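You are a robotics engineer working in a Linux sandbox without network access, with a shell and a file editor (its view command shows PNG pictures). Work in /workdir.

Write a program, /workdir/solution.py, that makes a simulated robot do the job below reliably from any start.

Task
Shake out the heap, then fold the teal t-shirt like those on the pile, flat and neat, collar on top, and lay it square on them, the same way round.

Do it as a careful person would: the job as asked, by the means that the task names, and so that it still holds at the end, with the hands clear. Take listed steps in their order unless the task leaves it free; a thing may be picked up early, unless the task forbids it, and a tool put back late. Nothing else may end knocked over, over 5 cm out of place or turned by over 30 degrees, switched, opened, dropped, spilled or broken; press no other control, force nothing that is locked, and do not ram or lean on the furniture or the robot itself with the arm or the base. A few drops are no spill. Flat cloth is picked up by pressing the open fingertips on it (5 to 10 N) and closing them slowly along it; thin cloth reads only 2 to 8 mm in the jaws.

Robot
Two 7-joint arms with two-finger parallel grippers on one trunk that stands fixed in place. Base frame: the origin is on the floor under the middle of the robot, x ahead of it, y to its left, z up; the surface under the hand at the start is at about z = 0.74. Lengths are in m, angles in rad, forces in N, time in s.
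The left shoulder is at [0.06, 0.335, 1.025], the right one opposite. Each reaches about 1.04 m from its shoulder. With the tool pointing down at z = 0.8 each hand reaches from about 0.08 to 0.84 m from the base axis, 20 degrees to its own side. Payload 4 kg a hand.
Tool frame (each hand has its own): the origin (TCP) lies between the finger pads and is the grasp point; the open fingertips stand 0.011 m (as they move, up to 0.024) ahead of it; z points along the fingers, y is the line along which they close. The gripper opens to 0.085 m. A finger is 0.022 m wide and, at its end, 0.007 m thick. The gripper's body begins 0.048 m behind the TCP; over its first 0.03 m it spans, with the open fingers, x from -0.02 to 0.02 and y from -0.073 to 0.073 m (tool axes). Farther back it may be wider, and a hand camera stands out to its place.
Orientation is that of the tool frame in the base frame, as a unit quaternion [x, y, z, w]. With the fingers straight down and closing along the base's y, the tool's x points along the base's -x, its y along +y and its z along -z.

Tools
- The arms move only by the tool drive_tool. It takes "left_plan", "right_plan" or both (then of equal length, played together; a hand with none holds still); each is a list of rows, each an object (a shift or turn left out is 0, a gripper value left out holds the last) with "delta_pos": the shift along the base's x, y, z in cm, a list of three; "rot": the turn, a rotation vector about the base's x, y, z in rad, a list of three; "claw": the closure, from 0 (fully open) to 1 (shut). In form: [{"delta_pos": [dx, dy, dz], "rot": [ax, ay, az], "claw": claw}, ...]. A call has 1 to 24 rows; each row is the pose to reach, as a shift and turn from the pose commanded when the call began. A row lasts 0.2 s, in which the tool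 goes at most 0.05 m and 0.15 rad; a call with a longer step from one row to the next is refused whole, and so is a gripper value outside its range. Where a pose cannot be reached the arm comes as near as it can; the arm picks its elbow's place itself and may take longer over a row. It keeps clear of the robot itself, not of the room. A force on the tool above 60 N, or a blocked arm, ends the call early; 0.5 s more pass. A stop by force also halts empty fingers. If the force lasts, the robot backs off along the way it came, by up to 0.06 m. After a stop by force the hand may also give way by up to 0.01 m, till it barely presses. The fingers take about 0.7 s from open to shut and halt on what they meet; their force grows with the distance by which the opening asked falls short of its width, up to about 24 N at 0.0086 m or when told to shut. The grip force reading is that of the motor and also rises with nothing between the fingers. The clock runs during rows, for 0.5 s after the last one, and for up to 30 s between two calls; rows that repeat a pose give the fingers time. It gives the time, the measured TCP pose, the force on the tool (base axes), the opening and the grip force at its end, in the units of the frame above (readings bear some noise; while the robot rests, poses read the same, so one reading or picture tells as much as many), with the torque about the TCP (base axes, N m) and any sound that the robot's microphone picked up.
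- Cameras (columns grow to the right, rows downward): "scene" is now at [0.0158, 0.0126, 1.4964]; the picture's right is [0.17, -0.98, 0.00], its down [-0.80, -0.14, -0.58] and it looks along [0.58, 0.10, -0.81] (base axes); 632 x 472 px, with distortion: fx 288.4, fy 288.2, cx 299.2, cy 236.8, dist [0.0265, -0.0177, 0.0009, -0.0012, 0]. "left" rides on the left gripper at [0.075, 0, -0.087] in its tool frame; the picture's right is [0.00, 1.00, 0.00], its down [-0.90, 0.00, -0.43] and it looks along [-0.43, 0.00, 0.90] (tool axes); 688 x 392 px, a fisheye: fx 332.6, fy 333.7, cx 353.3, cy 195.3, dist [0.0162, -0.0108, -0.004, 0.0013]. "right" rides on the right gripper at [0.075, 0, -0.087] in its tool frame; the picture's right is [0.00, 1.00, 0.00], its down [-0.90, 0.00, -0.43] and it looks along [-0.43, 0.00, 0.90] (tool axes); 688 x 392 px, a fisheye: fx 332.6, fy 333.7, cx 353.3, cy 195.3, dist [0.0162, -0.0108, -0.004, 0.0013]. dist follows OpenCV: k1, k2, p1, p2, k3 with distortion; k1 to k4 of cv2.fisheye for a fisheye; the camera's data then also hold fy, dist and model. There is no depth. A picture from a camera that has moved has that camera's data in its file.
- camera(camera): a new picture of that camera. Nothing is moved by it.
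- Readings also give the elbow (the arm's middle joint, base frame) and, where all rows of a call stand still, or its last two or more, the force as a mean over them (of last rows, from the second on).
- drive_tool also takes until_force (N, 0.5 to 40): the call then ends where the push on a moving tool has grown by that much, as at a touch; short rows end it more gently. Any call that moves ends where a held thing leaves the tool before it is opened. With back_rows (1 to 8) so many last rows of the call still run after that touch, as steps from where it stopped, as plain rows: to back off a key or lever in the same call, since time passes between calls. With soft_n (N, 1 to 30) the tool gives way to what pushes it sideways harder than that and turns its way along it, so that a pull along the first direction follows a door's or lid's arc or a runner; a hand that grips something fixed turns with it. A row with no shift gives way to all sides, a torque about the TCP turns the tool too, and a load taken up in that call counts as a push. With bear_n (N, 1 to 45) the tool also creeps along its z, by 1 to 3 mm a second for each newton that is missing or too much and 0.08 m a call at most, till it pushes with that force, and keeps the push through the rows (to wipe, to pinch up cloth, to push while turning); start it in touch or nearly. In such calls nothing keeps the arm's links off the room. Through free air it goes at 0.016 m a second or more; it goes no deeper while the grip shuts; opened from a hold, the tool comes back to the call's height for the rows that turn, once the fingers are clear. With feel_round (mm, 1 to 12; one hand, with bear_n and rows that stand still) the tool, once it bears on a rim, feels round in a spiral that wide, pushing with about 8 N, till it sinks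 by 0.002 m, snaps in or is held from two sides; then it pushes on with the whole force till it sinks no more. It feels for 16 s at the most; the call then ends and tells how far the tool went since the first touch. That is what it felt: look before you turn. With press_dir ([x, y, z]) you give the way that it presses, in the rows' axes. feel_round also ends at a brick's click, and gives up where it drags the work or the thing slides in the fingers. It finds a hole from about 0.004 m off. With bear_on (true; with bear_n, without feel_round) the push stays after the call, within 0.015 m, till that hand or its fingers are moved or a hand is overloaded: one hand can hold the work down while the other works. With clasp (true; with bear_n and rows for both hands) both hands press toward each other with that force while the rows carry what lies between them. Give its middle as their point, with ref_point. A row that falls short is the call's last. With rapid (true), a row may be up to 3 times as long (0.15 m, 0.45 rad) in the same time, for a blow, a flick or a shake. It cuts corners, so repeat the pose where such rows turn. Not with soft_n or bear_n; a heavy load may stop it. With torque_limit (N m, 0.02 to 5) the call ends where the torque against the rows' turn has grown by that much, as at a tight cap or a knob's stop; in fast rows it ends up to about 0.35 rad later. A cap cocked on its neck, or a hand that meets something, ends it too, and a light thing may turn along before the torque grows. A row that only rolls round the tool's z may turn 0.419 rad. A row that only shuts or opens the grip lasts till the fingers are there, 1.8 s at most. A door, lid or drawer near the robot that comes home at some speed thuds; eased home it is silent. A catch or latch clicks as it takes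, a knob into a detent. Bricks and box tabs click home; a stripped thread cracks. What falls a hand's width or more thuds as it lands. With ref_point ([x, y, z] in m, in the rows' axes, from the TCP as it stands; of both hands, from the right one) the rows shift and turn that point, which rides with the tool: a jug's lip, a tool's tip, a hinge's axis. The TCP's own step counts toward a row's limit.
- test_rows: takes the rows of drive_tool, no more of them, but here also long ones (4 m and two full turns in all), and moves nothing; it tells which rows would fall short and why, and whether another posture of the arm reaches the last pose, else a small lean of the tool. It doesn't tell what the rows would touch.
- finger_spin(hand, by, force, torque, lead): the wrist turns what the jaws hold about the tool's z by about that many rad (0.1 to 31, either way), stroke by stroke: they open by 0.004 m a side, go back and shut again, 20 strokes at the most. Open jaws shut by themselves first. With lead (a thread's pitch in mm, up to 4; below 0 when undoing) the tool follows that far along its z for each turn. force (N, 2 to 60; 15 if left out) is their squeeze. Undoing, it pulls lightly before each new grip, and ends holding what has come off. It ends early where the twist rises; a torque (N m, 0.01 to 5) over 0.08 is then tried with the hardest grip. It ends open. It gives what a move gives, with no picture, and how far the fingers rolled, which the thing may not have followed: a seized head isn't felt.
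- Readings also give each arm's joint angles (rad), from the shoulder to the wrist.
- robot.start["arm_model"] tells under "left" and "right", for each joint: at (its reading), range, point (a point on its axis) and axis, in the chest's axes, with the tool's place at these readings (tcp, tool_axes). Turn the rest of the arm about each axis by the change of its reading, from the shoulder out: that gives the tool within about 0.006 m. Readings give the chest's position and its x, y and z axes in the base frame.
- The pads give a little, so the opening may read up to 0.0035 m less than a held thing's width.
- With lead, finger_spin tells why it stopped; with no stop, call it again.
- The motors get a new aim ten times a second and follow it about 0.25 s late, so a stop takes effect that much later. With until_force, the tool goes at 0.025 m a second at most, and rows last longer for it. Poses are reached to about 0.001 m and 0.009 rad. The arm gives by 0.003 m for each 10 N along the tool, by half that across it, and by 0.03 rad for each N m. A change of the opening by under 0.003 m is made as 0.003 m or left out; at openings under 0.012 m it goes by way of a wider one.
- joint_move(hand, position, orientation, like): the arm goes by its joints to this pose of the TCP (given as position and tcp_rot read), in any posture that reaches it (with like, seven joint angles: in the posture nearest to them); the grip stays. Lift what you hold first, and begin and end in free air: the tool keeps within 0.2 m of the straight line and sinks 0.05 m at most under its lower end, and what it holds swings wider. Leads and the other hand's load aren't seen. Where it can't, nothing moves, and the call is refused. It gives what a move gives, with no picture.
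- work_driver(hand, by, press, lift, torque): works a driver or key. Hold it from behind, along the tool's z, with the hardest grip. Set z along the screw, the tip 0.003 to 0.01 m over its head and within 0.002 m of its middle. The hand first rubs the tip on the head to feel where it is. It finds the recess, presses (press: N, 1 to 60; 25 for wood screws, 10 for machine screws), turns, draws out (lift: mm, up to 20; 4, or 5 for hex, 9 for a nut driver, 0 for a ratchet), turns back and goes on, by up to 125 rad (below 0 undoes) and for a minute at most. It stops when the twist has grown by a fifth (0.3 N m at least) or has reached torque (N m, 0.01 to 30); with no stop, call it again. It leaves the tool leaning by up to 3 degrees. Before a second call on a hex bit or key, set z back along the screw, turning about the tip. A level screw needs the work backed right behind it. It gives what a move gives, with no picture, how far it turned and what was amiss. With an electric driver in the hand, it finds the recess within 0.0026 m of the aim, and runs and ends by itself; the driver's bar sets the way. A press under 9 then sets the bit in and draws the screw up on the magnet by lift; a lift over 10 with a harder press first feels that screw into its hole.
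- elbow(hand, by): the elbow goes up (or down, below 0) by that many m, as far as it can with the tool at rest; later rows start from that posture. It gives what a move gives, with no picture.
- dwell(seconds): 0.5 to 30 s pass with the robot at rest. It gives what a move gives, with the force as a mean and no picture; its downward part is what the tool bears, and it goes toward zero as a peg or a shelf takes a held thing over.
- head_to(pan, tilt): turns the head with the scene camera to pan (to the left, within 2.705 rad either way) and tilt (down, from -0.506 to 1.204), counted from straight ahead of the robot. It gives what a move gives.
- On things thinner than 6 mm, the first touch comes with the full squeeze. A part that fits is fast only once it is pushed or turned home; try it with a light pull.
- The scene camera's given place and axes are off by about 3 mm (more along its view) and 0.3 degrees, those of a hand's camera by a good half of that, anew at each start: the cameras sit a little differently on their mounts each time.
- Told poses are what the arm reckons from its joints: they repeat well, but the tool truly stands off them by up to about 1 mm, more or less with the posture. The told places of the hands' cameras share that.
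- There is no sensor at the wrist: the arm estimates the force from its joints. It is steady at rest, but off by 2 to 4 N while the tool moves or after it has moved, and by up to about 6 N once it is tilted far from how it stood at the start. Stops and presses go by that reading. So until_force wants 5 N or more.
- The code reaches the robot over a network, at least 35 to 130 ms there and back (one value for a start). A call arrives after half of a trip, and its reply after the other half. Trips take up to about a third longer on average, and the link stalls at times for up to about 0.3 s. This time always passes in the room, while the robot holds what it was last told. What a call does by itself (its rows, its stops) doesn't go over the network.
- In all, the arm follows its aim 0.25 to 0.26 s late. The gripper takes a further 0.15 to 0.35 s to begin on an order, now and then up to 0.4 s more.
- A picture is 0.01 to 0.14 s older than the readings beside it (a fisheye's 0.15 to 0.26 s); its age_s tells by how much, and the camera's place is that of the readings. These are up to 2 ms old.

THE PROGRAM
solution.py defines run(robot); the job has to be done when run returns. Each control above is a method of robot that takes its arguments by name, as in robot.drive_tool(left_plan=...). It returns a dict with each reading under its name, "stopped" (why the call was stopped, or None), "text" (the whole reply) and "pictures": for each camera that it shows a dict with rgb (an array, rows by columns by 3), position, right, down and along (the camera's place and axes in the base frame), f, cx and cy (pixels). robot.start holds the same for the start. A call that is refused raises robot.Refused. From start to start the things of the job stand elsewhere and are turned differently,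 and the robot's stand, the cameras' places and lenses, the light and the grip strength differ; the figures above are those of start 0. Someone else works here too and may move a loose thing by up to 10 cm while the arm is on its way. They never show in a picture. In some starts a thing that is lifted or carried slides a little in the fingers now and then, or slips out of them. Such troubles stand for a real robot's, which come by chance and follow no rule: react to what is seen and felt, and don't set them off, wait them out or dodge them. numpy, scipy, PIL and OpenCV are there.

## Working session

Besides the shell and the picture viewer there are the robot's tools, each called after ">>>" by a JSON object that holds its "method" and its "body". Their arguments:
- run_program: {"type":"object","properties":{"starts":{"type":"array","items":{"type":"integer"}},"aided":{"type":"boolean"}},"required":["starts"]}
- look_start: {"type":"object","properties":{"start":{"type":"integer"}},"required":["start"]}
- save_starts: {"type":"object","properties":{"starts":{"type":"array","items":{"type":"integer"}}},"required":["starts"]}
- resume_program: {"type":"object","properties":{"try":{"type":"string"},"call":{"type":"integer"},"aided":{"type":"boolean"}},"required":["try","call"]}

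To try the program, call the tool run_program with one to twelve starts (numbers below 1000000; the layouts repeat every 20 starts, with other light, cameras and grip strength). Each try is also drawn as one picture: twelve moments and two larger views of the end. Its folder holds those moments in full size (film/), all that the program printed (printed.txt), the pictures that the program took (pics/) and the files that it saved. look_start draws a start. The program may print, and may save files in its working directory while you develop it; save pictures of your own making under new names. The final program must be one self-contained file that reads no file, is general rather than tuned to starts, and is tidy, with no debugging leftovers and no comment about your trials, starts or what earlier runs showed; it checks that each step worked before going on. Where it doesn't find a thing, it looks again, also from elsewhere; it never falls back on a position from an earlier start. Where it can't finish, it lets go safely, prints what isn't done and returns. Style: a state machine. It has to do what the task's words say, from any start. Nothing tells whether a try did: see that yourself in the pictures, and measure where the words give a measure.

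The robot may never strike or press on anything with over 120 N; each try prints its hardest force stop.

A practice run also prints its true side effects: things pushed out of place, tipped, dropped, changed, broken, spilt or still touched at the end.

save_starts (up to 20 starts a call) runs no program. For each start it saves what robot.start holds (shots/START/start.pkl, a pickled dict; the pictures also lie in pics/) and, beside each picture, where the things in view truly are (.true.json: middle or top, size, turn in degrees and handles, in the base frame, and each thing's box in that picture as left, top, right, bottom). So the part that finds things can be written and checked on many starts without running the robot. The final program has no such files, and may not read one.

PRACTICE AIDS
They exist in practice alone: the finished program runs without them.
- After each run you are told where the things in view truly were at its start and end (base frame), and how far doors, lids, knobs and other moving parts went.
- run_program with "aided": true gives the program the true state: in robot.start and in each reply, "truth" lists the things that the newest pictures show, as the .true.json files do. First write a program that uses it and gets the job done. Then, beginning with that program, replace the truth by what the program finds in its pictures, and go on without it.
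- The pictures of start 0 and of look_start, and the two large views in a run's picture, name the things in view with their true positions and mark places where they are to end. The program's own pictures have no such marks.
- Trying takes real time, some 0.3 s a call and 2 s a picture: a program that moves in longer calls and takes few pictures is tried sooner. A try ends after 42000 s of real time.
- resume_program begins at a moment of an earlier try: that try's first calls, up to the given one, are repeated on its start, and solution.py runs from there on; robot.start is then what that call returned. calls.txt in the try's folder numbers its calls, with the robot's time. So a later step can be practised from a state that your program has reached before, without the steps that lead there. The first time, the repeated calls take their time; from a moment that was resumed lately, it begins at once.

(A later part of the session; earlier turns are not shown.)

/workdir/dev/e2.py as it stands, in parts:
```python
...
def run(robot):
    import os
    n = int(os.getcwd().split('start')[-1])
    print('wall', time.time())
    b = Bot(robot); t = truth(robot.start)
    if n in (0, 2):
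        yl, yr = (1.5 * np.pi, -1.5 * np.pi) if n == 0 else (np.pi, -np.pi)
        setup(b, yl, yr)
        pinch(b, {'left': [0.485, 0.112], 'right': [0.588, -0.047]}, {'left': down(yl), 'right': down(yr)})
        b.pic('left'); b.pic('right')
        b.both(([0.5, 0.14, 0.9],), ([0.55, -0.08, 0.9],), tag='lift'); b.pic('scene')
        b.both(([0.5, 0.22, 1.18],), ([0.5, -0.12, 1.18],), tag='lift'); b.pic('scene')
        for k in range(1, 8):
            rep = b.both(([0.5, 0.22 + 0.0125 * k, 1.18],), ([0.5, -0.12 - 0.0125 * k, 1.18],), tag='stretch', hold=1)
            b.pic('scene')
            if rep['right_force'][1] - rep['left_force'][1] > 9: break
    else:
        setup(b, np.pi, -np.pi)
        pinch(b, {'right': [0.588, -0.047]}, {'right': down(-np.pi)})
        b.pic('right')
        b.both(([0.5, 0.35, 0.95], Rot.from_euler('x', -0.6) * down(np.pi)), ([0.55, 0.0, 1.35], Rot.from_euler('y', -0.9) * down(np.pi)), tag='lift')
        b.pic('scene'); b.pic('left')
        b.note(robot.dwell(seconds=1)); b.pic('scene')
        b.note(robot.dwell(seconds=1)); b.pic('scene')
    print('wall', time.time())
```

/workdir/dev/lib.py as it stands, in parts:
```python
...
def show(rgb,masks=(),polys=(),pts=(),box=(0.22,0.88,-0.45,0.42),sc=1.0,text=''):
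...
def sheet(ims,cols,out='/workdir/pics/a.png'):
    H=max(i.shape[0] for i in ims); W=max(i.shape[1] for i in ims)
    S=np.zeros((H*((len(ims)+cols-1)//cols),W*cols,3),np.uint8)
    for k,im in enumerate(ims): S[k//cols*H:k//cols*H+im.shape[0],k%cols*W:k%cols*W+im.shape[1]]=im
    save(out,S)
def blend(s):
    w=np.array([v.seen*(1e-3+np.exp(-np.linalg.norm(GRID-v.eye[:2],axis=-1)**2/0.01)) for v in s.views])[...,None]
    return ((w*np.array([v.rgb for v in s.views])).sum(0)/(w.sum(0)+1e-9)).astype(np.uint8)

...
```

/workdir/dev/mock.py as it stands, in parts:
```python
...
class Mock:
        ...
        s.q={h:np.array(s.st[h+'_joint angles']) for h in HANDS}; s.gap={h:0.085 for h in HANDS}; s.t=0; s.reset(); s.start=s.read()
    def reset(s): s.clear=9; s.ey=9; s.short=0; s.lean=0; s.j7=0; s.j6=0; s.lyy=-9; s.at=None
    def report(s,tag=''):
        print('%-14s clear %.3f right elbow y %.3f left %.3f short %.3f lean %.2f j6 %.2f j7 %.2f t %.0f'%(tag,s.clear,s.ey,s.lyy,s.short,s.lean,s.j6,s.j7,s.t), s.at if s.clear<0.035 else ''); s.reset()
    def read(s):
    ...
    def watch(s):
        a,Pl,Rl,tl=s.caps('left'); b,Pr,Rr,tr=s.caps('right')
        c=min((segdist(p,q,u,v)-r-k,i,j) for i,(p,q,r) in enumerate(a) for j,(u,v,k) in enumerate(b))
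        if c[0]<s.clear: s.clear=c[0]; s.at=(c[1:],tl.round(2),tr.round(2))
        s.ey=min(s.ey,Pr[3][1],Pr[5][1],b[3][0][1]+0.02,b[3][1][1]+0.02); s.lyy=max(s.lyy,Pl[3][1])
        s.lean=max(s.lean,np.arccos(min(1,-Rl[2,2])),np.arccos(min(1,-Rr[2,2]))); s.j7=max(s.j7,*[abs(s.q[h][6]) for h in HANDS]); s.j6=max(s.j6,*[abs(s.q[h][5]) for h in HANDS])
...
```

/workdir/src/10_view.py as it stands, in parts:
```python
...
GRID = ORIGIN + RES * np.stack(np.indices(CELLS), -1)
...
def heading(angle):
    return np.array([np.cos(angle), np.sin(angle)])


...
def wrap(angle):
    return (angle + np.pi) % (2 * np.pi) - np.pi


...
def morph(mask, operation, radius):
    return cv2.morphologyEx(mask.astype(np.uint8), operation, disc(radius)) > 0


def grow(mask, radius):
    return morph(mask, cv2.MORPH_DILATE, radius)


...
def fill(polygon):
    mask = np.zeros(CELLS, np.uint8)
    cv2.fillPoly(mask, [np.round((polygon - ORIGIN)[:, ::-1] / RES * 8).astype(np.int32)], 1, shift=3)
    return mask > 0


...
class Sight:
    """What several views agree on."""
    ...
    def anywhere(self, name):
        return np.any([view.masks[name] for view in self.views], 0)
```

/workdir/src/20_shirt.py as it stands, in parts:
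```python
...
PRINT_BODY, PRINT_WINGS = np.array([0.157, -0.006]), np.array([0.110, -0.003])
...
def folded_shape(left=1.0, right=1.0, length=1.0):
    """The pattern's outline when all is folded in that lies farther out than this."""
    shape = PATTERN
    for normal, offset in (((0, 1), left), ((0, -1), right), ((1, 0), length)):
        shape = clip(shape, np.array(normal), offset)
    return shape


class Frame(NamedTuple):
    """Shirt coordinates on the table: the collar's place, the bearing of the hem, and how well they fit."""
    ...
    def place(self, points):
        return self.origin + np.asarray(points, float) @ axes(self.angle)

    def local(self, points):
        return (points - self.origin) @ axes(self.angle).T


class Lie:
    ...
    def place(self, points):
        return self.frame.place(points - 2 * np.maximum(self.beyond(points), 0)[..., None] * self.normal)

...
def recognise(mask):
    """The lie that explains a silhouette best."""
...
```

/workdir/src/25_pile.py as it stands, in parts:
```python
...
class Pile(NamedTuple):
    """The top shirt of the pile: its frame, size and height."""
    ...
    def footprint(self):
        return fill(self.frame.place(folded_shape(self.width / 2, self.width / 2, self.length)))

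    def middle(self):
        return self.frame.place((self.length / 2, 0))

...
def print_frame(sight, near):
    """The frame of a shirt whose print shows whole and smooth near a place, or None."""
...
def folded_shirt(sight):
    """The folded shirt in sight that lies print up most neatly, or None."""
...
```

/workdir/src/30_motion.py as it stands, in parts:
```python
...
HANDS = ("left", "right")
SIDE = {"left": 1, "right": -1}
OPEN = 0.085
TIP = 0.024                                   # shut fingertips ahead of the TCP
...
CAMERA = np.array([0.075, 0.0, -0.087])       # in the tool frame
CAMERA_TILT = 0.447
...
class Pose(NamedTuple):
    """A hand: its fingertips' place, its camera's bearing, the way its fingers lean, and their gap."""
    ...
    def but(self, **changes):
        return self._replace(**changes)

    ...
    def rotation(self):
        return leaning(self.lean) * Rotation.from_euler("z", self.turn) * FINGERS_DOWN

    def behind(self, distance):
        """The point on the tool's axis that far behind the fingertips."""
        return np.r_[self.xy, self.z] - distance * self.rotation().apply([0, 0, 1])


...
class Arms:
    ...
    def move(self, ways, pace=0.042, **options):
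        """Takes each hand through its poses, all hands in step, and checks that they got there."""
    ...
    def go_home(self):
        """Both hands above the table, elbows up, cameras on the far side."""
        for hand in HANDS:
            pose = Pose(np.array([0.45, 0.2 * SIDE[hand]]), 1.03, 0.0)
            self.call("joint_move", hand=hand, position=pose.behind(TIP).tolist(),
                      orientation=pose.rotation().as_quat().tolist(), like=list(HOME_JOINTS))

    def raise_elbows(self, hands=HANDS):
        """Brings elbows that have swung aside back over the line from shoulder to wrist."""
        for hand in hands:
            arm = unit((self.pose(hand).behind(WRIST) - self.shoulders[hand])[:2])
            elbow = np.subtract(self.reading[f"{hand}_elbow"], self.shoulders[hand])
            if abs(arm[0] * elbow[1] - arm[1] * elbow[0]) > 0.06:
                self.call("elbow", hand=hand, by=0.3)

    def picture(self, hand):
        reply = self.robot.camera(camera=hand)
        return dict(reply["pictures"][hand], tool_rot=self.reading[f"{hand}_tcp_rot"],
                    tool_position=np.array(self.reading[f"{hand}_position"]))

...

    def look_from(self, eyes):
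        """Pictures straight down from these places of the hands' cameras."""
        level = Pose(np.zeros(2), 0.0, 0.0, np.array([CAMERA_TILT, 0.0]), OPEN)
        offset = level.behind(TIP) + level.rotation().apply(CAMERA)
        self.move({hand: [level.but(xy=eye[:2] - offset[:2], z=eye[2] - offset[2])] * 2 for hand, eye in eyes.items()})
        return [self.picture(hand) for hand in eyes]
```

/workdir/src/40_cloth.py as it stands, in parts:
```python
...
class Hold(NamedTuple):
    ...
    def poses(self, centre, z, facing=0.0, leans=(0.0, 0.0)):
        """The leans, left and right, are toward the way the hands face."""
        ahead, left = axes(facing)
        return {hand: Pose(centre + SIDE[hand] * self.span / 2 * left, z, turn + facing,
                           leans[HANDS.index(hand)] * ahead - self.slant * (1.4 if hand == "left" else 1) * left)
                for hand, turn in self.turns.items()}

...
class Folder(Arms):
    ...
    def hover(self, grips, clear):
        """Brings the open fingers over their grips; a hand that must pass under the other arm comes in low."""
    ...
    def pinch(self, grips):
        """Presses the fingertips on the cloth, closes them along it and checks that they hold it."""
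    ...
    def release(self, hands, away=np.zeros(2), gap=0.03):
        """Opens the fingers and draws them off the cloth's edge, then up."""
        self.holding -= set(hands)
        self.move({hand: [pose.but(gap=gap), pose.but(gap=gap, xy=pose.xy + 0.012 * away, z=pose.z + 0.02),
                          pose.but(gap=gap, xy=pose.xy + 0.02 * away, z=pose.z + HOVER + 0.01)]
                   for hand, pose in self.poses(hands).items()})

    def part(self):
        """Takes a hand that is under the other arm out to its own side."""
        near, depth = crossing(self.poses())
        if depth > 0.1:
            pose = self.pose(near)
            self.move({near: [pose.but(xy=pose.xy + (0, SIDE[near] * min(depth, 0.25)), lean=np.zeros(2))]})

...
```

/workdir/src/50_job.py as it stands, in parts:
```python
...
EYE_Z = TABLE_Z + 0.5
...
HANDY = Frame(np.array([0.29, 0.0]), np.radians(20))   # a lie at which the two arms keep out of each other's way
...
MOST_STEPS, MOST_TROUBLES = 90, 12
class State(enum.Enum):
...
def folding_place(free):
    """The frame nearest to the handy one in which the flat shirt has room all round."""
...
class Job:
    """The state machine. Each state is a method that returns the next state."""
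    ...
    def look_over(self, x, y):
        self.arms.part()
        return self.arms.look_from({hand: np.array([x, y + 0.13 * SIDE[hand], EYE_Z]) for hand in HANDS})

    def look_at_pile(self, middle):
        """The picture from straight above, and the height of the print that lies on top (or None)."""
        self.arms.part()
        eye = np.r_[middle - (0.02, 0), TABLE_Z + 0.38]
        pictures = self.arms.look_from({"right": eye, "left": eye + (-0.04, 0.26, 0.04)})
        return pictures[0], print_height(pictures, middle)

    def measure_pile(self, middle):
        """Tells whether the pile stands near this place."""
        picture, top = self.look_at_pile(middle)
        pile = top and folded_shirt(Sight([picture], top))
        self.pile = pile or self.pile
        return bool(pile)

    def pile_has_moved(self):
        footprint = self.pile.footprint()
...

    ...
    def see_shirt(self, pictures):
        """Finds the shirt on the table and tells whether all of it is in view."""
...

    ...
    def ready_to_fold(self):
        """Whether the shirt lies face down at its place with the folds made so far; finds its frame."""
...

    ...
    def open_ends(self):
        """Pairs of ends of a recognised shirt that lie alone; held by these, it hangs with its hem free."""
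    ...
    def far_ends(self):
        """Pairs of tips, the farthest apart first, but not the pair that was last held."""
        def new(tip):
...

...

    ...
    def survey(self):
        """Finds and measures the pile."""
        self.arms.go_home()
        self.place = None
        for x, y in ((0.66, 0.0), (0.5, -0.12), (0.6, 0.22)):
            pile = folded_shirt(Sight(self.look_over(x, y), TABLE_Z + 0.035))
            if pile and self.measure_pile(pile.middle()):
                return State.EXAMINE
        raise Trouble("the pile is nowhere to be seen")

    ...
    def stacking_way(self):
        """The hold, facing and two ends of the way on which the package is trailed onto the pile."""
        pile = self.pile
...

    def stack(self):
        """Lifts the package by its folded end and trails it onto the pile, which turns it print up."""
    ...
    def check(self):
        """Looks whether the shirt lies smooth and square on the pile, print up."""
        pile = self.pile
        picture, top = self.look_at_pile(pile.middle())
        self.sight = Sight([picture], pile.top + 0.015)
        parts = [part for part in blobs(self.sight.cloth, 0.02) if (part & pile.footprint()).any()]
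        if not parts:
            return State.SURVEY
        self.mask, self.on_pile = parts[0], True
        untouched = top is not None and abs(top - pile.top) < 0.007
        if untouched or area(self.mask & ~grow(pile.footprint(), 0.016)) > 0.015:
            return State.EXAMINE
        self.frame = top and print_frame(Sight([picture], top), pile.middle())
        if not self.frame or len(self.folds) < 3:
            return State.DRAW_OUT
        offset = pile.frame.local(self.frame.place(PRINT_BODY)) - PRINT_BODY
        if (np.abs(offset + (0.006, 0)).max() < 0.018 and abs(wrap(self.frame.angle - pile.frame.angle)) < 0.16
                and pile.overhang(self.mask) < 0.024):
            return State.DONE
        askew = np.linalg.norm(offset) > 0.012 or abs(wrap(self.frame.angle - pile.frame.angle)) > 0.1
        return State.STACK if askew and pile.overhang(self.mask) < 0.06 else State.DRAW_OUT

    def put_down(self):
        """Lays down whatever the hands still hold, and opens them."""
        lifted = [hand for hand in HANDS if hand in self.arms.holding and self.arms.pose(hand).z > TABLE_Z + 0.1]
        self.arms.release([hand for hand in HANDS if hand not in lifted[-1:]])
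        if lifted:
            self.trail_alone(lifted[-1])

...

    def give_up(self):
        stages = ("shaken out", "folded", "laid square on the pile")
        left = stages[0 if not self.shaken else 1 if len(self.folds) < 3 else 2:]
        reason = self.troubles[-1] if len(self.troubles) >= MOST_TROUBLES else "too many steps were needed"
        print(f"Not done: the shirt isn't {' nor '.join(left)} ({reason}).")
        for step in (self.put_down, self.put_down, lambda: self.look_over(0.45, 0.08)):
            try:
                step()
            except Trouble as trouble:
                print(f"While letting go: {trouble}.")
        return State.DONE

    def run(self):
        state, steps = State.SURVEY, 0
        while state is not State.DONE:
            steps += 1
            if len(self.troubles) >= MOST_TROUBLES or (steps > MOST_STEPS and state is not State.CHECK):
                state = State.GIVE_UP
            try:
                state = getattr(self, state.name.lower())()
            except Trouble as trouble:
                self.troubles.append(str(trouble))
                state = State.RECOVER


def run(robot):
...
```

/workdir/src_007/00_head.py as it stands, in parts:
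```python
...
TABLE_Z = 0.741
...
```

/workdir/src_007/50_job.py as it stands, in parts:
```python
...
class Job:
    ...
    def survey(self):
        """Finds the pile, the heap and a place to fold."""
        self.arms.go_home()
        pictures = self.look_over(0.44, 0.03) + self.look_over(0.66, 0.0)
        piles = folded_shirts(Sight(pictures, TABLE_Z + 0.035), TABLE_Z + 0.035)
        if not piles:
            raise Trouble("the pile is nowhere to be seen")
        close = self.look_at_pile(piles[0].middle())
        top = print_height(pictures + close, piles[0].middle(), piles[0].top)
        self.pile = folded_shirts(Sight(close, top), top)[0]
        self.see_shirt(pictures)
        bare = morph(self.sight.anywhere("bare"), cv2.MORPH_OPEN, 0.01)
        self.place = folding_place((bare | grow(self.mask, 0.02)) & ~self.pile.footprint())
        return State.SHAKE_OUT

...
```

```bash
cd /workdir && python3 - <<'EOF'
s=open('/workdir/src/50_job.py').read()
old=s[s.index("        self.frame = top and print_frame("):s.index("    def put_down(self):")]
new='''        frame = top and print_frame(Sight([picture], top), pile.middle())
        if not frame or len(self.folds) < 3:
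            return State.DRAW_OUT
        offset = np.abs(pile.frame.local(frame.place(PRINT_BODY + (0.006, 0))) - PRINT_BODY).max()
        turn, overhang = abs(wrap(frame.angle - pile.frame.angle)), pile.overhang(self.mask)
        if offset < 0.018 and turn < 0.16 and overhang < 0.024:
            return State.DONE
        self.frame = frame
        return State.STACK if (offset > 0.012 or turn > 0.1) and overhang < 0.06 else State.DRAW_OUT

'''
s=s.replace(old,new)
old=s[s.index("    def give_up(self):"):s.index("    def run(self):")]
new='''    def give_up(self):
        """Says what isn't done, lets go and lifts the hands clear."""
        stages = ("shaken out", "folded", "laid square on the pile")
        undone = stages[0 if not self.shaken else 1 if len(self.folds) < 3 else 2:]
        reason = self.troubles[-1] if len(self.troubles) >= MOST_TROUBLES else "too many steps were needed"
        print(f"Not done: the shirt isn't {' nor '.join(undone)} ({reason}).")
        for step in (self.put_down, lambda: self.arms.release(HANDS), lambda: self.look_over(0.45, 0.08)):
            try:
                step()
            except Trouble as trouble:
                print(f"While letting go: {trouble}.")
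        return State.DONE

'''
s=s.replace(old,new)
open('/workdir/src/50_job.py','w').write(s)
EOF
cat > /tmp/m4.py <<'EOF'
exec(open('/workdir/dev/mock.py').read())
import json
T=json.load(open('/workdir/dev/piles.json'))
Mock.read0=Mock.read
def read(s):
    r=s.read0(); r['left_force']=r['right_force']=[0,0,7]; return r
Mock.read=read
def grasp(self,grips,clear=0.025): self.arms.hover(grips,clear); self.arms.pinch(grips)
Job.grasp=grasp; Job.follow_pile=lambda s:None
print_height=lambda *a:None
def mp(self,middle): self.look_at_pile(middle); return True
Job.measure_pile=mp
for st in T:
    m=Mock(); j=Job(m); j.arms.go_home(); j.look_over(0.45,0.08); j.place=HANDY; m.reset()
    x,y,a=T[st]; j.pile=Pile(Frame(np.array([x,y])+0.094*heading(a),a+np.pi),0.168,0.188,0.779)
    j.frame=HANDY._replace(origin=np.array([0.3,0])); j.mask=fill(j.frame.place(folded_shape(0.085,0.085,0.188)))
    try:
        j.stack(); m.report('stack %s %.2f'%(st,j.stacking_way()[0].slant))
        j.look_at_pile(j.pile.middle()); m.report('   look')
        j.on_pile=True; j.frame=j.pile.frame; j.stack(); m.report('   again')
    except Trouble as e: print(e); m.report('fail')
EOF
python3 /tmp/m4.py
```

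```text
stack 0 0.11   clear 0.024 right elbow y -0.399 left 0.347 short 0.000 lean 0.69 j6 1.72 j7 2.53 t 38 ((1, 1), array([0.37, 0.09, 1.03]), array([ 0.42, -0.02,  1.03]))
   look        clear 0.041 right elbow y -0.376 left 0.204 short 0.000 lean 0.45 j6 1.26 j7 2.16 t 41 
   again       clear 0.032 right elbow y -0.477 left 0.194 short 0.000 lean 0.69 j6 1.71 j7 2.27 t 58 ((2, 2), array([ 0.54, -0.22,  0.82]), array([ 0.53, -0.34,  0.82]))
stack 1 0.19   clear 0.024 right elbow y -0.399 left 0.344 short 0.000 lean 0.98 j6 1.65 j7 2.51 t 38 ((1, 1), array([0.37, 0.09, 1.03]), array([ 0.42, -0.02,  1.03]))
   look        clear 0.055 right elbow y -0.398 left 0.156 short 0.000 lean 0.45 j6 1.17 j7 2.19 t 42 
   again       clear 0.045 right elbow y -0.399 left 0.152 short 0.000 lean 0.98 j6 1.67 j7 2.31 t 59 
stack 2 0.00   clear 0.024 right elbow y -0.348 left 0.344 short 0.000 lean 0.78 j6 1.67 j7 2.49 t 38 ((1, 1), array([0.37, 0.09, 1.03]), array([ 0.42, -0.02,  1.03]))
   look        clear 0.053 right elbow y -0.345 left 0.208 short 0.000 lean 0.45 j6 1.27 j7 2.22 t 42 
   again       clear 0.041 right elbow y -0.348 left 0.200 short 0.000 lean 0.78 j6 1.70 j7 2.36 t 57 
stack 3 0.32   clear 0.024 right elbow y -0.401 left 0.344 short 0.000 lean 0.86 j6 1.60 j7 2.51 t 38 ((1, 1), array([0.37, 0.09, 1.03]), array([ 0.42, -0.02,  1.03]))
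   look        clear 0.031 right elbow y -0.401 left 0.160 short 0.000 lean 0.45 j6 1.45 j7 2.52 t 43 ((1, 1), array([ 0.59, -0.17,  0.87]), array([ 0.62, -0.38,  0.87]))
   again       clear 0.036 right elbow y -0.401 left 0.159 short 0.000 lean 0.86 j6 1.60 j7 2.40 t 60 
stack 5 0.00   clear 0.021 right elbow y -0.372 left 0.347 short 0.000 lean 0.50 j6 1.71 j7 2.55 t 37 ((1, 1), array([ 0.5 , -0.2 ,  0.87]), array([ 0.51, -0.32,  0.87]))
   look        clear 0.031 right elbow y -0.369 left 0.238 short 0.000 lean 0.45 j6 1.37 j7 2.42 t 41 ((1, 1), array([ 0.5 , -0.18,  0.88]), array([ 0.52, -0.31,  0.88]))
   again       clear 0.020 right elbow y -0.372 left 0.228 short 0.000 lean 0.50 j6 1.71 j7 2.53 t 56 ((1, 1), array([ 0.5 , -0.2 ,  0.87]), array([ 0.51, -0.32,  0.87]))
stack 6 0.00   clear 0.024 right elbow y -0.384 left 0.344 short 0.000 lean 0.48 j6 1.74 j7 2.64 t 37 ((1, 1), array([0.37, 0.09, 1.03]), array([ 0.42, -0.02,  1.03]))
   look        clear 0.060 right elbow y -0.384 left 0.231 short 0.000 lean 0.45 j6 1.38 j7 2.59 t 42 
   again       clear 0.031 right elbow y -0.384 left 0.221 short 0.000 lean 0.48 j6 1.74 j7 2.64 t 58 ((1, 1), array([ 0.57, -0.21,  0.82]), array([ 0.63, -0.32,  0.82]))
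stack 9 0.00   clear 0.024 right elbow y -0.392 left 0.345 short 0.000 lean 0.82 j6 1.61 j7 2.51 t 38 ((1, 1), array([0.37, 0.09, 1.03]), array([ 0.42, -0.02,  1.03]))
   look        clear 0.066 right elbow y -0.428 left 0.214 short 0.000 lean 0.45 j6 1.39 j7 1.97 t 42 
   again       clear 0.031 right elbow y -0.429 left 0.204 short 0.003 lean 0.82 j6 1.65 j7 1.99 t 59 ((2, 2), array([ 0.6 , -0.15,  0.82]), array([ 0.57, -0.27,  0.82]))
stack 10 0.23  clear 0.024 right elbow y -0.409 left 0.347 short 0.000 lean 0.51 j6 1.67 j7 2.67 t 38 ((1, 1), array([0.37, 0.09, 1.03]), array([ 0.42, -0.02,  1.03]))
   look        clear 0.041 right elbow y -0.409 left 0.211 short 0.000 lean 0.45 j6 1.31 j7 2.59 t 42 
   again       clear 0.035 right elbow y -0.409 left 0.206 short 0.000 lean 0.51 j6 1.67 j7 2.66 t 60 
stack 11 0.00  clear 0.024 right elbow y -0.369 left 0.344 short 0.000 lean 0.75 j6 1.61 j7 2.50 t 37 ((1, 1), array([0.37, 0.09, 1.03]), array([ 0.42, -0.02,  1.03]))
   look        clear 0.062 right elbow y -0.411 left 0.228 short 0.000 lean 0.45 j6 1.45 j7 1.99 t 42 
   again       clear 0.024 right elbow y -0.412 left 0.217 short 0.000 lean 0.75 j6 1.60 j7 2.00 t 59 ((1, 1), array([ 0.59, -0.14,  0.82]), array([ 0.56, -0.26,  0.82]))
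stack 12 0.26  clear 0.024 right elbow y -0.402 left 0.346 short 0.000 lean 0.84 j6 1.85 j7 2.53 t 37 ((1, 1), array([0.37, 0.09, 1.03]), array([ 0.42, -0.02,  1.03]))
   look        clear 0.081 right elbow y -0.440 left 0.218 short 0.000 lean 0.45 j6 1.26 j7 1.97 t 43 
   again       clear 0.036 right elbow y -0.410 left 0.212 short 0.000 lean 0.84 j6 1.85 j7 2.28 t 60 
stack 13 0.00  clear 0.024 right elbow y -0.379 left 0.343 short 0.000 lean 0.79 j6 1.76 j7 2.51 t 38 ((1, 1), array([0.37, 0.09, 1.03]), array([ 0.42, -0.02,  1.03]))
   look        clear 0.052 right elbow y -0.376 left 0.197 short 0.000 lean 0.45 j6 1.28 j7 2.21 t 41 
   again       clear 0.040 right elbow y -0.379 left 0.187 short 0.000 lean 0.79 j6 1.76 j7 2.34 t 56 
stack 14 0.41  clear 0.024 right elbow y -0.392 left 0.345 short 0.000 lean 1.20 j6 1.89 j7 2.52 t 38 ((1, 1), array([0.37, 0.09, 1.03]), array([ 0.42, -0.02,  1.03]))
   look        clear 0.078 right elbow y -0.478 left 0.166 short 0.000 lean 0.59 j6 1.24 j7 1.88 t 44 
   again       clear 0.036 right elbow y -0.424 left 0.172 short 0.034 lean 1.20 j6 1.89 j7 2.20 t 61 
stack 15 0.00  clear 0.024 right elbow y -0.409 left 0.345 short 0.000 lean 0.59 j6 1.73 j7 2.64 t 38 ((1, 1), array([0.37, 0.09, 1.03]), array([ 0.42, -0.02,  1.03]))
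   look        clear 0.068 right elbow y -0.409 left 0.209 short 0.000 lean 0.45 j6 1.42 j7 2.60 t 42 
   again       clear 0.043 right elbow y -0.409 left 0.200 short 0.000 lean 0.59 j6 1.73 j7 2.64 t 58 
stack 16 0.23  clear 0.024 right elbow y -0.413 left 0.346 short 0.000 lean 0.50 j6 1.54 j7 2.66 t 38 ((1, 1), array([0.37, 0.09, 1.03]), array([ 0.42, -0.02,  1.03]))
   look        clear 0.036 right elbow y -0.413 left 0.205 short 0.000 lean 0.45 j6 1.41 j7 2.59 t 42 
   again       clear 0.033 right elbow y -0.413 left 0.200 short 0.000 lean 0.50 j6 1.54 j7 2.65 t 58 ((1, 1), array([ 0.57, -0.24,  0.9 ]), array([ 0.63, -0.35,  0.9 ]))
stack 17 0.45  clear 0.024 right elbow y -0.388 left 0.344 short 0.000 lean 1.20 j6 1.74 j7 2.52 t 38 ((1, 1), array([0.37, 0.09, 1.03]), array([ 0.42, -0.02,  1.03]))
   look        clear 0.044 right elbow y -0.370 left 0.147 short 0.000 lean 0.58 j6 1.15 j7 1.73 t 42 
   again       clear 0.036 right elbow y -0.459 left 0.171 short 0.000 lean 1.20 j6 1.75 j7 2.02 t 59 
stack 18 0.31  clear 0.024 right elbow y -0.401 left 0.347 short 0.000 lean 0.95 j6 1.80 j7 2.52 t 38 ((1, 1), array([0.37, 0.09, 1.03]), array([ 0.42, -0.02,  1.03]))
   look        clear 0.084 right elbow y -0.441 left 0.207 short 0.000 lean 0.45 j6 1.36 j7 2.02 t 43 
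   again       clear 0.036 right elbow y -0.405 left 0.202 short 0.000 lean 0.95 j6 1.80 j7 2.35 t 60 
stack 19 0.21  clear 0.024 right elbow y -0.413 left 0.346 short 0.000 lean 0.45 j6 1.68 j7 2.67 t 37 ((1, 1), array([0.37, 0.09, 1.03]), array([ 0.42, -0.02,  1.03]))
   look        clear 0.039 right elbow y -0.413 left 0.222 short 0.000 lean 0.45 j6 1.29 j7 2.61 t 42 
   again       clear 0.032 right elbow y -0.413 left 0.216 short 0.000 lean 0.43 j6 1.68 j7 2.67 t 58 ((1, 1), array([ 0.54, -0.23,  0.96]), array([ 0.6 , -0.34,  0.96]))
```

```bash
cd /workdir && cat > /tmp/p2.py <<'EOF'
import sys,pickle,json
exec(open('/workdir/dev/lib.py').read())
class A: pass
for st in (0,5,6,10,15,19):
    j=Job.__new__(Job); j.folds={}; j.let_go_at=[]; j.frame=None
    for f in sorted(glob.glob(f'/workdir/runs/007_start{st}/s*.pkl')):
        s=pickle.load(open(f,'rb')); p=s['pile']; j.pile=Pile(Frame(*p[0]),*p[1:]); j.place=Frame(*s['place'])
        tag=s['tag']
        if 'survey' in tag:
            j.see_shirt(s['pictures'][:2]); bare=morph(j.sight.anywhere("bare"), cv2.MORPH_OPEN, 0.01)
            pl=folding_place((bare | grow(j.mask, 0.02) | ~j.sight.seen) & ~j.pile.footprint())
            print(st,'place',j.place[:2],pl[:2],'moved',j.pile_has_moved(),'lie',round(recognise(j.mask).match,2), 'pile from 2', folded_shirt(Sight(s['pictures'][2:4],TABLE_Z+0.035)).middle(), j.pile.middle())
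            j.see_shirt(s['pictures']); print('   ends',[(a[0],b[0]) for a,b in j.far_ends()][:2])
        elif 'examine' in tag or 'fold_' in tag:
            if 'fold_side' in tag: j.folds['right' if j.folds else 'left']=j.pile.width/2+0.004
            if 'fold_hem' in tag: j.folds['length']=j.pile.length+0.006
            j.see_shirt(s['pictures']); ok=j.ready_to_fold(); a,c=j.frame.local(GRID[j.mask]).T
            print('  ',tag,ok,'match %.3f'%j.frame.match,'u %.3f %.3f v %.3f %.3f'%(a.min(),a.max(),c.min(),c.max()),'moved',j.pile_has_moved())
            if not ok:
                j.lie=recognise(j.mask); print('      lie',round(j.lie.match,3),[(a[0],b[0]) for a,b in j.open_ends()])
EOF
python3 /tmp/p2.py
```

```text
Traceback (most recent call last):
  File "/tmp/p2.py", line 12, in <module>
    print(st,'place',j.place[:2],pl[:2],'moved',j.pile_has_moved(),'lie',round(recognise(j.mask).match,2), 'pile from 2', folded_shirt(Sight(s['pictures'][2:4],TABLE_Z+0.035)).middle(), j.pile.middle())
                                                                                                                          ^^^^^^^^^^^^^^^^^^^^^^^^^^^^^^^^^^^^^^^^^^^^^^^^^^^^^^^^^^^^
AttributeError: 'NoneType' object has no attribute 'middle'
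```

```bash
cd /workdir && cat > /tmp/p3.py <<'EOF'
import sys,pickle,json
exec(open('/workdir/dev/lib.py').read())
ims=[]
for st in (0,5,6,10,15,19):
    s=pickle.load(open(f'/workdir/runs/007_start{st}/s01.pkl','rb'))
    for sel in ([0,1],[2,3],[3]):
        sg=Sight([s['pictures'][k] for k in sel],TABLE_Z+0.035); p=folded_shirt(sg)
        print(st,sel,None if p is None else (p.middle(),round(p.frame.match,3)))
        if st in (0,15,19): ims.append(show(blend(sg),[sg.cloth,sg.seen],sc=0.55))
sheet(ims,3)
EOF
python3 /tmp/p3.py
```

```text
0 [0, 1] (array([ 0.616, -0.284]), np.float64(0.93))
0 [2, 3] None
0 [3] None
5 [0, 1] (array([ 0.608, -0.238]), np.float64(0.928))
5 [2, 3] (array([ 0.624, -0.238]), np.float64(0.865))
5 [3] None
6 [0, 1] (array([ 0.671, -0.217]), np.float64(0.907))
6 [2, 3] (array([ 0.676, -0.219]), np.float64(0.917))
6 [3] (array([ 0.675, -0.221]), np.float64(0.901))
10 [0, 1] (array([ 0.609, -0.275]), np.float64(0.915))
10 [2, 3] None
10 [3] None
15 [0, 1] (array([ 0.672, -0.252]), np.float64(0.917))
15 [2, 3] (array([ 0.681, -0.253]), np.float64(0.925))
15 [3] (array([ 0.691, -0.251]), np.float64(0.863))
19 [0, 1] (array([ 0.598, -0.266]), np.float64(0.894))
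19 [2, 3] None
19 [3] None
```

```bash
cd /workdir && python3 - <<'EOF'
s=open('/workdir/src/50_job.py').read()
s=s.replace('''        for x, y in ((0.66, 0.0), (0.5, -0.12), (0.6, 0.22)):
            pile = folded_shirt(Sight(self.look_over(x, y), TABLE_Z + 0.035))
''','''        pictures = self.look_over(0.44, 0.03)
        for x, y in ((0.66, 0.0), (0.55, -0.12), (0.6, 0.22)):
            pictures = pictures[-2:] + self.look_over(x, y)
            pile = folded_shirt(Sight(pictures, TABLE_Z + 0.035))
''')
s=s.replace('''        pile = top and folded_shirt(Sight([picture], top))
        self.pile = pile or self.pile
        return bool(pile)
''','''        sight = top and Sight([picture], top)
        pile = sight and print_frame(sight, middle) and folded_shirt(sight)
        self.pile = pile or self.pile
        return bool(pile)
''')
s=s.replace('''        self.arms.part()
        eye = np.r_[middle - (0.02, 0), TABLE_Z + 0.38]
''','''        self.arms.aim_cameras({hand: np.array([0.6, 0.13 * SIDE[hand], EYE_Z - 0.1]) for hand in HANDS})
        eye = np.r_[middle - (0.02, 0), TABLE_Z + 0.38]
''')
s=s.replace('''        self.arms.part()
        return self.arms.look_from({hand: np.array([x, y + 0.13''','''        self.arms.part()
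        return self.arms.look_from({hand: np.array([x, y + 0.13''')
open('/workdir/src/50_job.py','w').write(s)
s=open('/workdir/src/30_motion.py').read()
old=s[s.index("    def look_from(self, eyes):"):]
new='''    def aim_cameras(self, eyes):
        """Takes the hands' cameras to these places, looking straight down."""
        level = Pose(np.zeros(2), 0.0, 0.0, np.array([CAMERA_TILT, 0.0]), OPEN)
        offset = level.behind(TIP) + level.rotation().apply(CAMERA)
        self.move({hand: [level.but(xy=eye[:2] - offset[:2], z=eye[2] - offset[2])] * 2 for hand, eye in eyes.items()})
        self.raise_elbows(eyes)

    def look_from(self, eyes):
        self.aim_cameras(eyes)
        return [self.picture(hand) for hand in eyes]


'''
s=s.replace(old,new)
open('/workdir/src/30_motion.py','w').write(s)
s=open('/workdir/dev/mock.py').read()
s=s.replace("s.ey=9; s.short","s.ey=9; s.cy=9; s.short").replace("right elbow y %.3f left","right elbow y %.3f cam %.3f left").replace("s.clear,s.ey,s.lyy","s.clear,s.ey,s.cy,s.lyy")
s=s.replace("s.ey=min(s.ey,Pr[3][1],Pr[5][1],b[3][0][1]+0.02,b[3][1][1]+0.02);","s.ey=min(s.ey,Pr[3][1],Pr[5][1]); s.cy=min(s.cy,b[3][0][1]-0.03,b[3][1][1]-0.03);")
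open('/workdir/dev/mock.py','w').write(s)
EOF
sed -i "s/, 'pile from 2', folded_shirt.*$/)/" /tmp/p2.py; python3 /tmp/p2.py; python3 /tmp/m4.py | cut -c1-125
```

```text
0 place (array([0.29, 0.  ]), np.float64(0.3490658503988659)) (array([0.29, 0.  ]), np.float64(0.3490658503988659)) moved False lie 0.41
   ends [(array([0.489, 0.121]), array([ 0.589, -0.07 ])), (array([0.489, 0.121]), array([ 0.636, -0.026]))]
   after examine False match 0.719 u -0.035 0.406 v -0.154 0.148 moved False
      lie 0.954 [(array([0.703, 0.25 ]), array([0.261, 0.252])), (array([0.703, 0.25 ]), array([ 0.594, -0.014])), (array([0.261, 0.252]), array([ 0.326, -0.001]))]
   after examine True match 0.948 u -0.001 0.384 v -0.230 0.225 moved False
   after fold_side True match 0.960 u -0.003 0.383 v -0.227 0.091 moved False
   after fold_side True match 0.971 u -0.002 0.385 v -0.091 0.092 moved False
   after fold_hem True match 0.930 u 0.005 0.194 v -0.093 0.100 moved False
5 place (array([0.29, 0.01]), np.float64(0.3490658503988659)) (array([0.29, 0.01]), np.float64(0.3490658503988659)) moved False lie 0.41
   ends [(array([0.487, 0.121]), array([ 0.587, -0.067])), (array([0.487, 0.121]), array([ 0.635, -0.025]))]
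   after examine False match 0.700 u -0.038 0.395 v -0.168 0.151 moved False
      lie 0.964 [(array([0.673, 0.268]), array([0.237, 0.26 ])), (array([0.673, 0.268]), array([0.606, 0.015])), (array([0.237, 0.26 ]), array([0.326, 0.006]))]
   after examine True match 0.948 u -0.004 0.385 v -0.225 0.224 moved False
   after fold_side True match 0.961 u -0.005 0.386 v -0.222 0.091 moved False
   after fold_side True match 0.964 u -0.005 0.383 v -0.090 0.090 moved False
   after fold_hem True match 0.944 u 0.002 0.193 v -0.094 0.091 moved False
6 place (array([0.3, 0. ]), np.float64(0.3490658503988659)) (array([0.3, 0. ]), np.float64(0.3490658503988659)) moved False lie 0.42
   ends [(array([0.513, 0.131]), array([ 0.613, -0.056])), (array([ 0.613, -0.056]), array([0.463, 0.085]))]
   after examine False match 0.673 u -0.027 0.421 v -0.152 0.127 moved False
      lie 0.94 [(array([0.683, 0.266]), array([0.237, 0.282])), (array([0.683, 0.266]), array([0.608, 0.033])), (array([0.237, 0.282]), array([0.337, 0.022]))]
   after examine True match 0.951 u -0.003 0.381 v -0.185 0.219 moved False
   after fold_side True match 0.929 u -0.005 0.387 v -0.175 0.090 moved False
   after fold_side True match 0.950 u -0.004 0.384 v -0.091 0.088 moved False
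   after fold_hem True match 0.928 u 0.002 0.193 v -0.093 0.092 moved False
10 place (array([0.29, 0.  ]), np.float64(0.3490658503988659)) (array([0.29, 0.  ]), np.float64(0.3490658503988659)) moved False lie 0.41
   ends [(array([0.487, 0.123]), array([ 0.587, -0.065])), (array([ 0.632, -0.028]), array([0.487, 0.123]))]
   after examine False match 0.715 u -0.011 0.407 v -0.161 0.144 moved False
      lie 0.95 [(array([0.667, 0.269]), array([0.248, 0.256])), (array([0.667, 0.269]), array([0.597, 0.02 ])), (array([0.248, 0.256]), array([0.316, 0.008]))]
   after examine True match 0.948 u -0.004 0.384 v -0.225 0.227 moved False
   after fold_side True match 0.960 u -0.006 0.387 v -0.221 0.093 moved False
   after fold_side True match 0.944 u -0.004 0.389 v -0.088 0.093 moved False
   after fold_hem True match 0.949 u 0.003 0.198 v -0.100 0.095 moved False
15 place (array([0.29, 0.  ]), np.float64(0.3490658503988659)) (array([0.29, 0.  ]), np.float64(0.3490658503988659)) moved False lie 0.43
   ends [(array([0.511, 0.128]), array([ 0.613, -0.055])), (array([0.461, 0.084]), array([ 0.613, -0.055]))]
   after examine False match 0.651 u -0.002 0.430 v -0.168 0.213 moved False
      lie 0.941 [(array([0.723, 0.258]), array([0.265, 0.289])), (array([0.723, 0.258]), array([0.613, 0.015])), (array([0.265, 0.289]), array([0.345, 0.036]))]
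   after examine True match 0.942 u -0.005 0.384 v -0.182 0.193 moved False
   after fold_side True match 0.934 u -0.003 0.382 v -0.176 0.089 moved False
   after fold_side True match 0.970 u -0.006 0.383 v -0.091 0.091 moved False
   after fold_hem True match 0.950 u 0.001 0.193 v -0.094 0.091 moved False
19 place (array([0.29, 0.  ]), np.float64(0.3490658503988659)) (array([0.29, 0.  ]), np.float64(0.3490658503988659)) moved False lie 0.42
   ends [(array([0.509, 0.129]), array([ 0.61 , -0.056])), (array([ 0.61 , -0.056]), array([0.461, 0.084]))]
   after examine False match 0.651 u -0.014 0.404 v -0.150 0.187 moved False
      lie 0.948 [(array([0.661, 0.255]), array([0.223, 0.274])), (array([0.661, 0.255]), array([0.605, 0.04 ])), (array([0.223, 0.274]), array([0.335, 0.023]))]
stack 0 0.11   clear 0.024 right elbow y -0.330 cam -0.449 left 0.342 short 0.000 lean 0.69 j6 1.72 j7 2.49 t 38 ((1, 1), arr
   look        clear 0.042 right elbow y -0.324 cam -0.414 left 0.270 short 0.000 lean 0.45 j6 1.25 j7 2.09 t 44 
   again       clear 0.032 right elbow y -0.403 cam -0.527 left 0.187 short 0.000 lean 0.69 j6 1.71 j7 2.24 t 60 ((2, 2), arr
stack 1 0.19   clear 0.024 right elbow y -0.336 cam -0.449 left 0.342 short 0.000 lean 0.98 j6 1.65 j7 2.49 t 39 ((1, 1), arr
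   look        clear 0.055 right elbow y -0.326 cam -0.437 left 0.267 short 0.000 lean 0.45 j6 1.17 j7 2.14 t 45 
   again       clear 0.045 right elbow y -0.322 cam -0.449 left 0.153 short 0.000 lean 0.98 j6 1.67 j7 2.31 t 61 
stack 2 0.00   clear 0.024 right elbow y -0.300 cam -0.398 left 0.342 short 0.000 lean 0.78 j6 1.67 j7 2.48 t 39 ((1, 1), arr
   look        clear 0.052 right elbow y -0.289 cam -0.388 left 0.269 short 0.000 lean 0.45 j6 1.23 j7 2.20 t 44 
   again       clear 0.041 right elbow y -0.295 cam -0.398 left 0.200 short 0.000 lean 0.78 j6 1.70 j7 2.36 t 59 
stack 3 0.32   clear 0.024 right elbow y -0.337 cam -0.451 left 0.342 short 0.000 lean 0.86 j6 1.60 j7 2.49 t 39 ((1, 1), arr
   look        clear 0.044 right elbow y -0.329 cam -0.439 left 0.268 short 0.000 lean 0.45 j6 1.14 j7 2.25 t 44 
   again       clear 0.036 right elbow y -0.325 cam -0.451 left 0.161 short 0.000 lean 0.86 j6 1.60 j7 2.40 t 62 
stack 5 0.00   clear 0.022 right elbow y -0.319 cam -0.422 left 0.342 short 0.000 lean 0.50 j6 1.71 j7 2.51 t 38 ((1, 1), arr
   look        clear 0.032 right elbow y -0.311 cam -0.411 left 0.273 short 0.000 lean 0.45 j6 1.36 j7 2.37 t 43 ((1, 1), arr
   again       clear 0.021 right elbow y -0.319 cam -0.422 left 0.222 short 0.000 lean 0.50 j6 1.71 j7 2.51 t 58 ((1, 1), arr
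stack 6 0.00   clear 0.024 right elbow y -0.329 cam -0.434 left 0.342 short 0.000 lean 0.48 j6 1.73 j7 2.62 t 38 ((1, 1), arr
   look        clear 0.045 right elbow y -0.315 cam -0.421 left 0.270 short 0.000 lean 0.45 j6 1.34 j7 2.47 t 43 
   again       clear 0.032 right elbow y -0.329 cam -0.434 left 0.214 short 0.000 lean 0.48 j6 1.73 j7 2.62 t 59 ((1, 1), arr
stack 9 0.00   clear 0.024 right elbow y -0.336 cam -0.442 left 0.342 short 0.000 lean 0.82 j6 1.61 j7 2.49 t 38 ((1, 1), arr
   look        clear 0.041 right elbow y -0.302 cam -0.366 left 0.270 short 0.000 lean 0.45 j6 1.31 j7 1.85 t 44 
   again       clear 0.031 right elbow y -0.374 cam -0.479 left 0.200 short 0.000 lean 0.82 j6 1.65 j7 1.99 t 61 ((2, 2), arr
stack 10 0.23  clear 0.024 right elbow y -0.329 cam -0.459 left 0.342 short 0.000 lean 0.51 j6 1.67 j7 2.64 t 38 ((1, 1), arr
   look        clear 0.042 right elbow y -0.325 cam -0.444 left 0.274 short 0.000 lean 0.45 j6 1.04 j7 2.40 t 44 
   again       clear 0.035 right elbow y -0.323 cam -0.459 left 0.200 short 0.000 lean 0.51 j6 1.67 j7 2.64 t 60 
stack 11 0.00  clear 0.024 right elbow y -0.315 cam -0.419 left 0.342 short 0.000 lean 0.75 j6 1.60 j7 2.49 t 38 ((1, 1), arr
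   look        clear 0.037 right elbow y -0.295 cam -0.350 left 0.270 short 0.000 lean 0.45 j6 1.37 j7 1.87 t 43 
   again       clear 0.024 right elbow y -0.356 cam -0.462 left 0.213 short 0.000 lean 0.75 j6 1.60 j7 2.00 t 60 ((1, 1), arr
stack 12 0.26  clear 0.024 right elbow y -0.324 cam -0.452 left 0.342 short 0.000 lean 0.84 j6 1.85 j7 2.49 t 38 ((1, 1), arr
   look        clear 0.042 right elbow y -0.321 cam -0.341 left 0.265 short 0.000 lean 0.45 j6 1.24 j7 2.09 t 44 
   again       clear 0.036 right elbow y -0.319 cam -0.460 left 0.204 short 0.000 lean 0.84 j6 1.85 j7 2.28 t 62 
stack 13 0.00  clear 0.024 right elbow y -0.328 cam -0.429 left 0.342 short 0.000 lean 0.79 j6 1.75 j7 2.49 t 39 ((1, 1), arr
   look        clear 0.052 right elbow y -0.312 cam -0.416 left 0.270 short 0.000 lean 0.45 j6 1.24 j7 2.18 t 43 
   again       clear 0.040 right elbow y -0.328 cam -0.429 left 0.184 short 0.000 lean 0.79 j6 1.75 j7 2.34 t 59 
stack 14 0.41  clear 0.024 right elbow y -0.333 cam -0.442 left 0.342 short 0.000 lean 1.20 j6 1.89 j7 2.49 t 39 ((1, 1), arr
   look        clear 0.046 right elbow y -0.328 cam -0.360 left 0.258 short 0.000 lean 0.55 j6 1.21 j7 1.94 t 45 
   again       clear 0.036 right elbow y -0.323 cam -0.474 left 0.169 short 0.034 lean 1.20 j6 1.89 j7 2.20 t 63 
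stack 15 0.00  clear 0.024 right elbow y -0.353 cam -0.459 left 0.342 short 0.000 lean 0.59 j6 1.73 j7 2.62 t 38 ((1, 1), arr
   look        clear 0.052 right elbow y -0.338 cam -0.444 left 0.270 short 0.000 lean 0.45 j6 1.27 j7 2.47 t 44 
   again       clear 0.043 right elbow y -0.353 cam -0.459 left 0.193 short 0.000 lean 0.59 j6 1.73 j7 2.63 t 60 
stack 16 0.23  clear 0.024 right elbow y -0.327 cam -0.463 left 0.342 short 0.000 lean 0.50 j6 1.54 j7 2.63 t 38 ((1, 1), arr
   look        clear 0.041 right elbow y -0.321 cam -0.447 left 0.273 short 0.000 lean 0.45 j6 1.05 j7 2.42 t 44 
   again       clear 0.034 right elbow y -0.320 cam -0.463 left 0.195 short 0.000 lean 0.50 j6 1.54 j7 2.63 t 60 ((1, 1), arr
stack 17 0.45  clear 0.024 right elbow y -0.344 cam -0.438 left 0.342 short 0.000 lean 1.20 j6 1.74 j7 2.49 t 39 ((1, 1), arr
   look        clear 0.045 right elbow y -0.339 cam -0.395 left 0.259 short 0.000 lean 0.58 j6 1.15 j7 1.74 t 44 
   again       clear 0.036 right elbow y -0.333 cam -0.509 left 0.169 short 0.000 lean 1.20 j6 1.75 j7 2.02 t 62 
stack 18 0.31  clear 0.024 right elbow y -0.324 cam -0.451 left 0.342 short 0.000 lean 0.95 j6 1.80 j7 2.49 t 38 ((1, 1), arr
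   look        clear 0.042 right elbow y -0.321 cam -0.335 left 0.262 short 0.000 lean 0.45 j6 1.32 j7 2.12 t 44 
   again       clear 0.036 right elbow y -0.318 cam -0.455 left 0.194 short 0.000 lean 0.95 j6 1.80 j7 2.35 t 62 
stack 19 0.21  clear 0.024 right elbow y -0.327 cam -0.463 left 0.342 short 0.000 lean 0.45 j6 1.67 j7 2.64 t 38 ((1, 1), arr
   look        clear 0.041 right elbow y -0.324 cam -0.447 left 0.275 short 0.000 lean 0.45 j6 1.03 j7 2.44 t 44 
   again       clear 0.034 right elbow y -0.324 cam -0.463 left 0.209 short 0.000 lean 0.43 j6 1.67 j7 2.65 t 59 ((1, 1), arr
```

```bash
cd /workdir && sed -i 's/(1.4 if hand == "left" else 1)/(1.15 if hand == "left" else 1)/' src/40_cloth.py && cat > /tmp/m5.py <<'EOF'
exec(open('/tmp/m4.py').read().split('for st in T:')[0])
st='0'
m=Mock(); j=Job(m); j.arms.go_home(); j.look_over(0.45,0.08); j.place=HANDY; m.reset()
x,y,a=T[st]; j.pile=Pile(Frame(np.array([x,y])+0.094*heading(a),a+np.pi),0.168,0.188,0.779)
j.frame=HANDY._replace(origin=np.array([0.3,0])); j.mask=fill(j.frame.place(folded_shape(0.085,0.085,0.188)))
j.stack(); j.look_at_pile(j.pile.middle()); m.reset()
w=m.watch
def watch():
    w(); t,R,P,_=m.A['right'].fk(m.q['right']); print(t,P[3],m.q['right'],round(m.cy,3))
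m.watch=watch
j.on_pile=True; j.frame=j.pile.frame
j.arms.pinch=lambda g:sys.exit()
j.stack()
EOF
python3 /tmp/m5.py
```

```text
[ 0.562 -0.3    1.002] [ 0.161 -0.323  1.433] [ 0.122  0.242  0.051  1.821  0.041  0.667 -0.22 ] -0.368
[ 0.558 -0.311  0.993] [ 0.168 -0.322  1.432] [ 0.12   0.257  0.077  1.817  0.022  0.688 -0.3  ] -0.385
[ 0.554 -0.321  0.984] [ 0.174 -0.322  1.43 ] [ 0.119  0.274  0.105  1.812  0.004  0.708 -0.381] -0.401
[ 0.55  -0.332  0.976] [ 0.182 -0.321  1.428] [ 0.119  0.292  0.133  1.807 -0.012  0.728 -0.464] -0.417
[ 0.546 -0.342  0.967] [ 0.19  -0.32   1.425] [ 0.12   0.311  0.162  1.802 -0.027  0.748 -0.547] -0.432
[ 0.542 -0.353  0.958] [ 0.198 -0.319  1.422] [ 0.122  0.332  0.193  1.795 -0.042  0.767 -0.631] -0.446
[ 0.538 -0.363  0.95 ] [ 0.207 -0.317  1.419] [ 0.124  0.354  0.224  1.788 -0.056  0.786 -0.716] -0.459
[ 0.535 -0.374  0.941] [ 0.216 -0.316  1.415] [ 0.126  0.377  0.255  1.78  -0.07   0.804 -0.8  ] -0.471
[ 0.531 -0.384  0.932] [ 0.226 -0.314  1.411] [ 0.129  0.402  0.288  1.772 -0.083  0.822 -0.885] -0.482
[ 0.527 -0.395  0.923] [ 0.236 -0.312  1.407] [ 0.132  0.429  0.321  1.763 -0.097  0.84  -0.971] -0.492
[ 0.523 -0.405  0.914] [ 0.247 -0.31   1.402] [ 0.135  0.457  0.354  1.753 -0.112  0.857 -1.056] -0.501
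[ 0.519 -0.416  0.906] [ 0.258 -0.308  1.396] [ 0.138  0.486  0.388  1.742 -0.126  0.875 -1.141] -0.509
[ 0.515 -0.426  0.897] [ 0.269 -0.306  1.389] [ 0.141  0.517  0.422  1.73  -0.141  0.892 -1.226] -0.516
[ 0.511 -0.437  0.888] [ 0.281 -0.304  1.382] [ 0.144  0.55   0.457  1.718 -0.157  0.909 -1.311] -0.527
[ 0.511 -0.405  0.88 ] [ 0.28  -0.289  1.381] [ 0.213  0.555  0.453  1.742 -0.159  0.887 -1.379] -0.527
[ 0.511 -0.373  0.871] [ 0.28  -0.273  1.379] [ 0.281  0.565  0.449  1.758 -0.163  0.869 -1.447] -0.527
[ 0.511 -0.34   0.863] [ 0.281 -0.256  1.375] [ 0.348  0.579  0.444  1.766 -0.169  0.855 -1.514] -0.527
```

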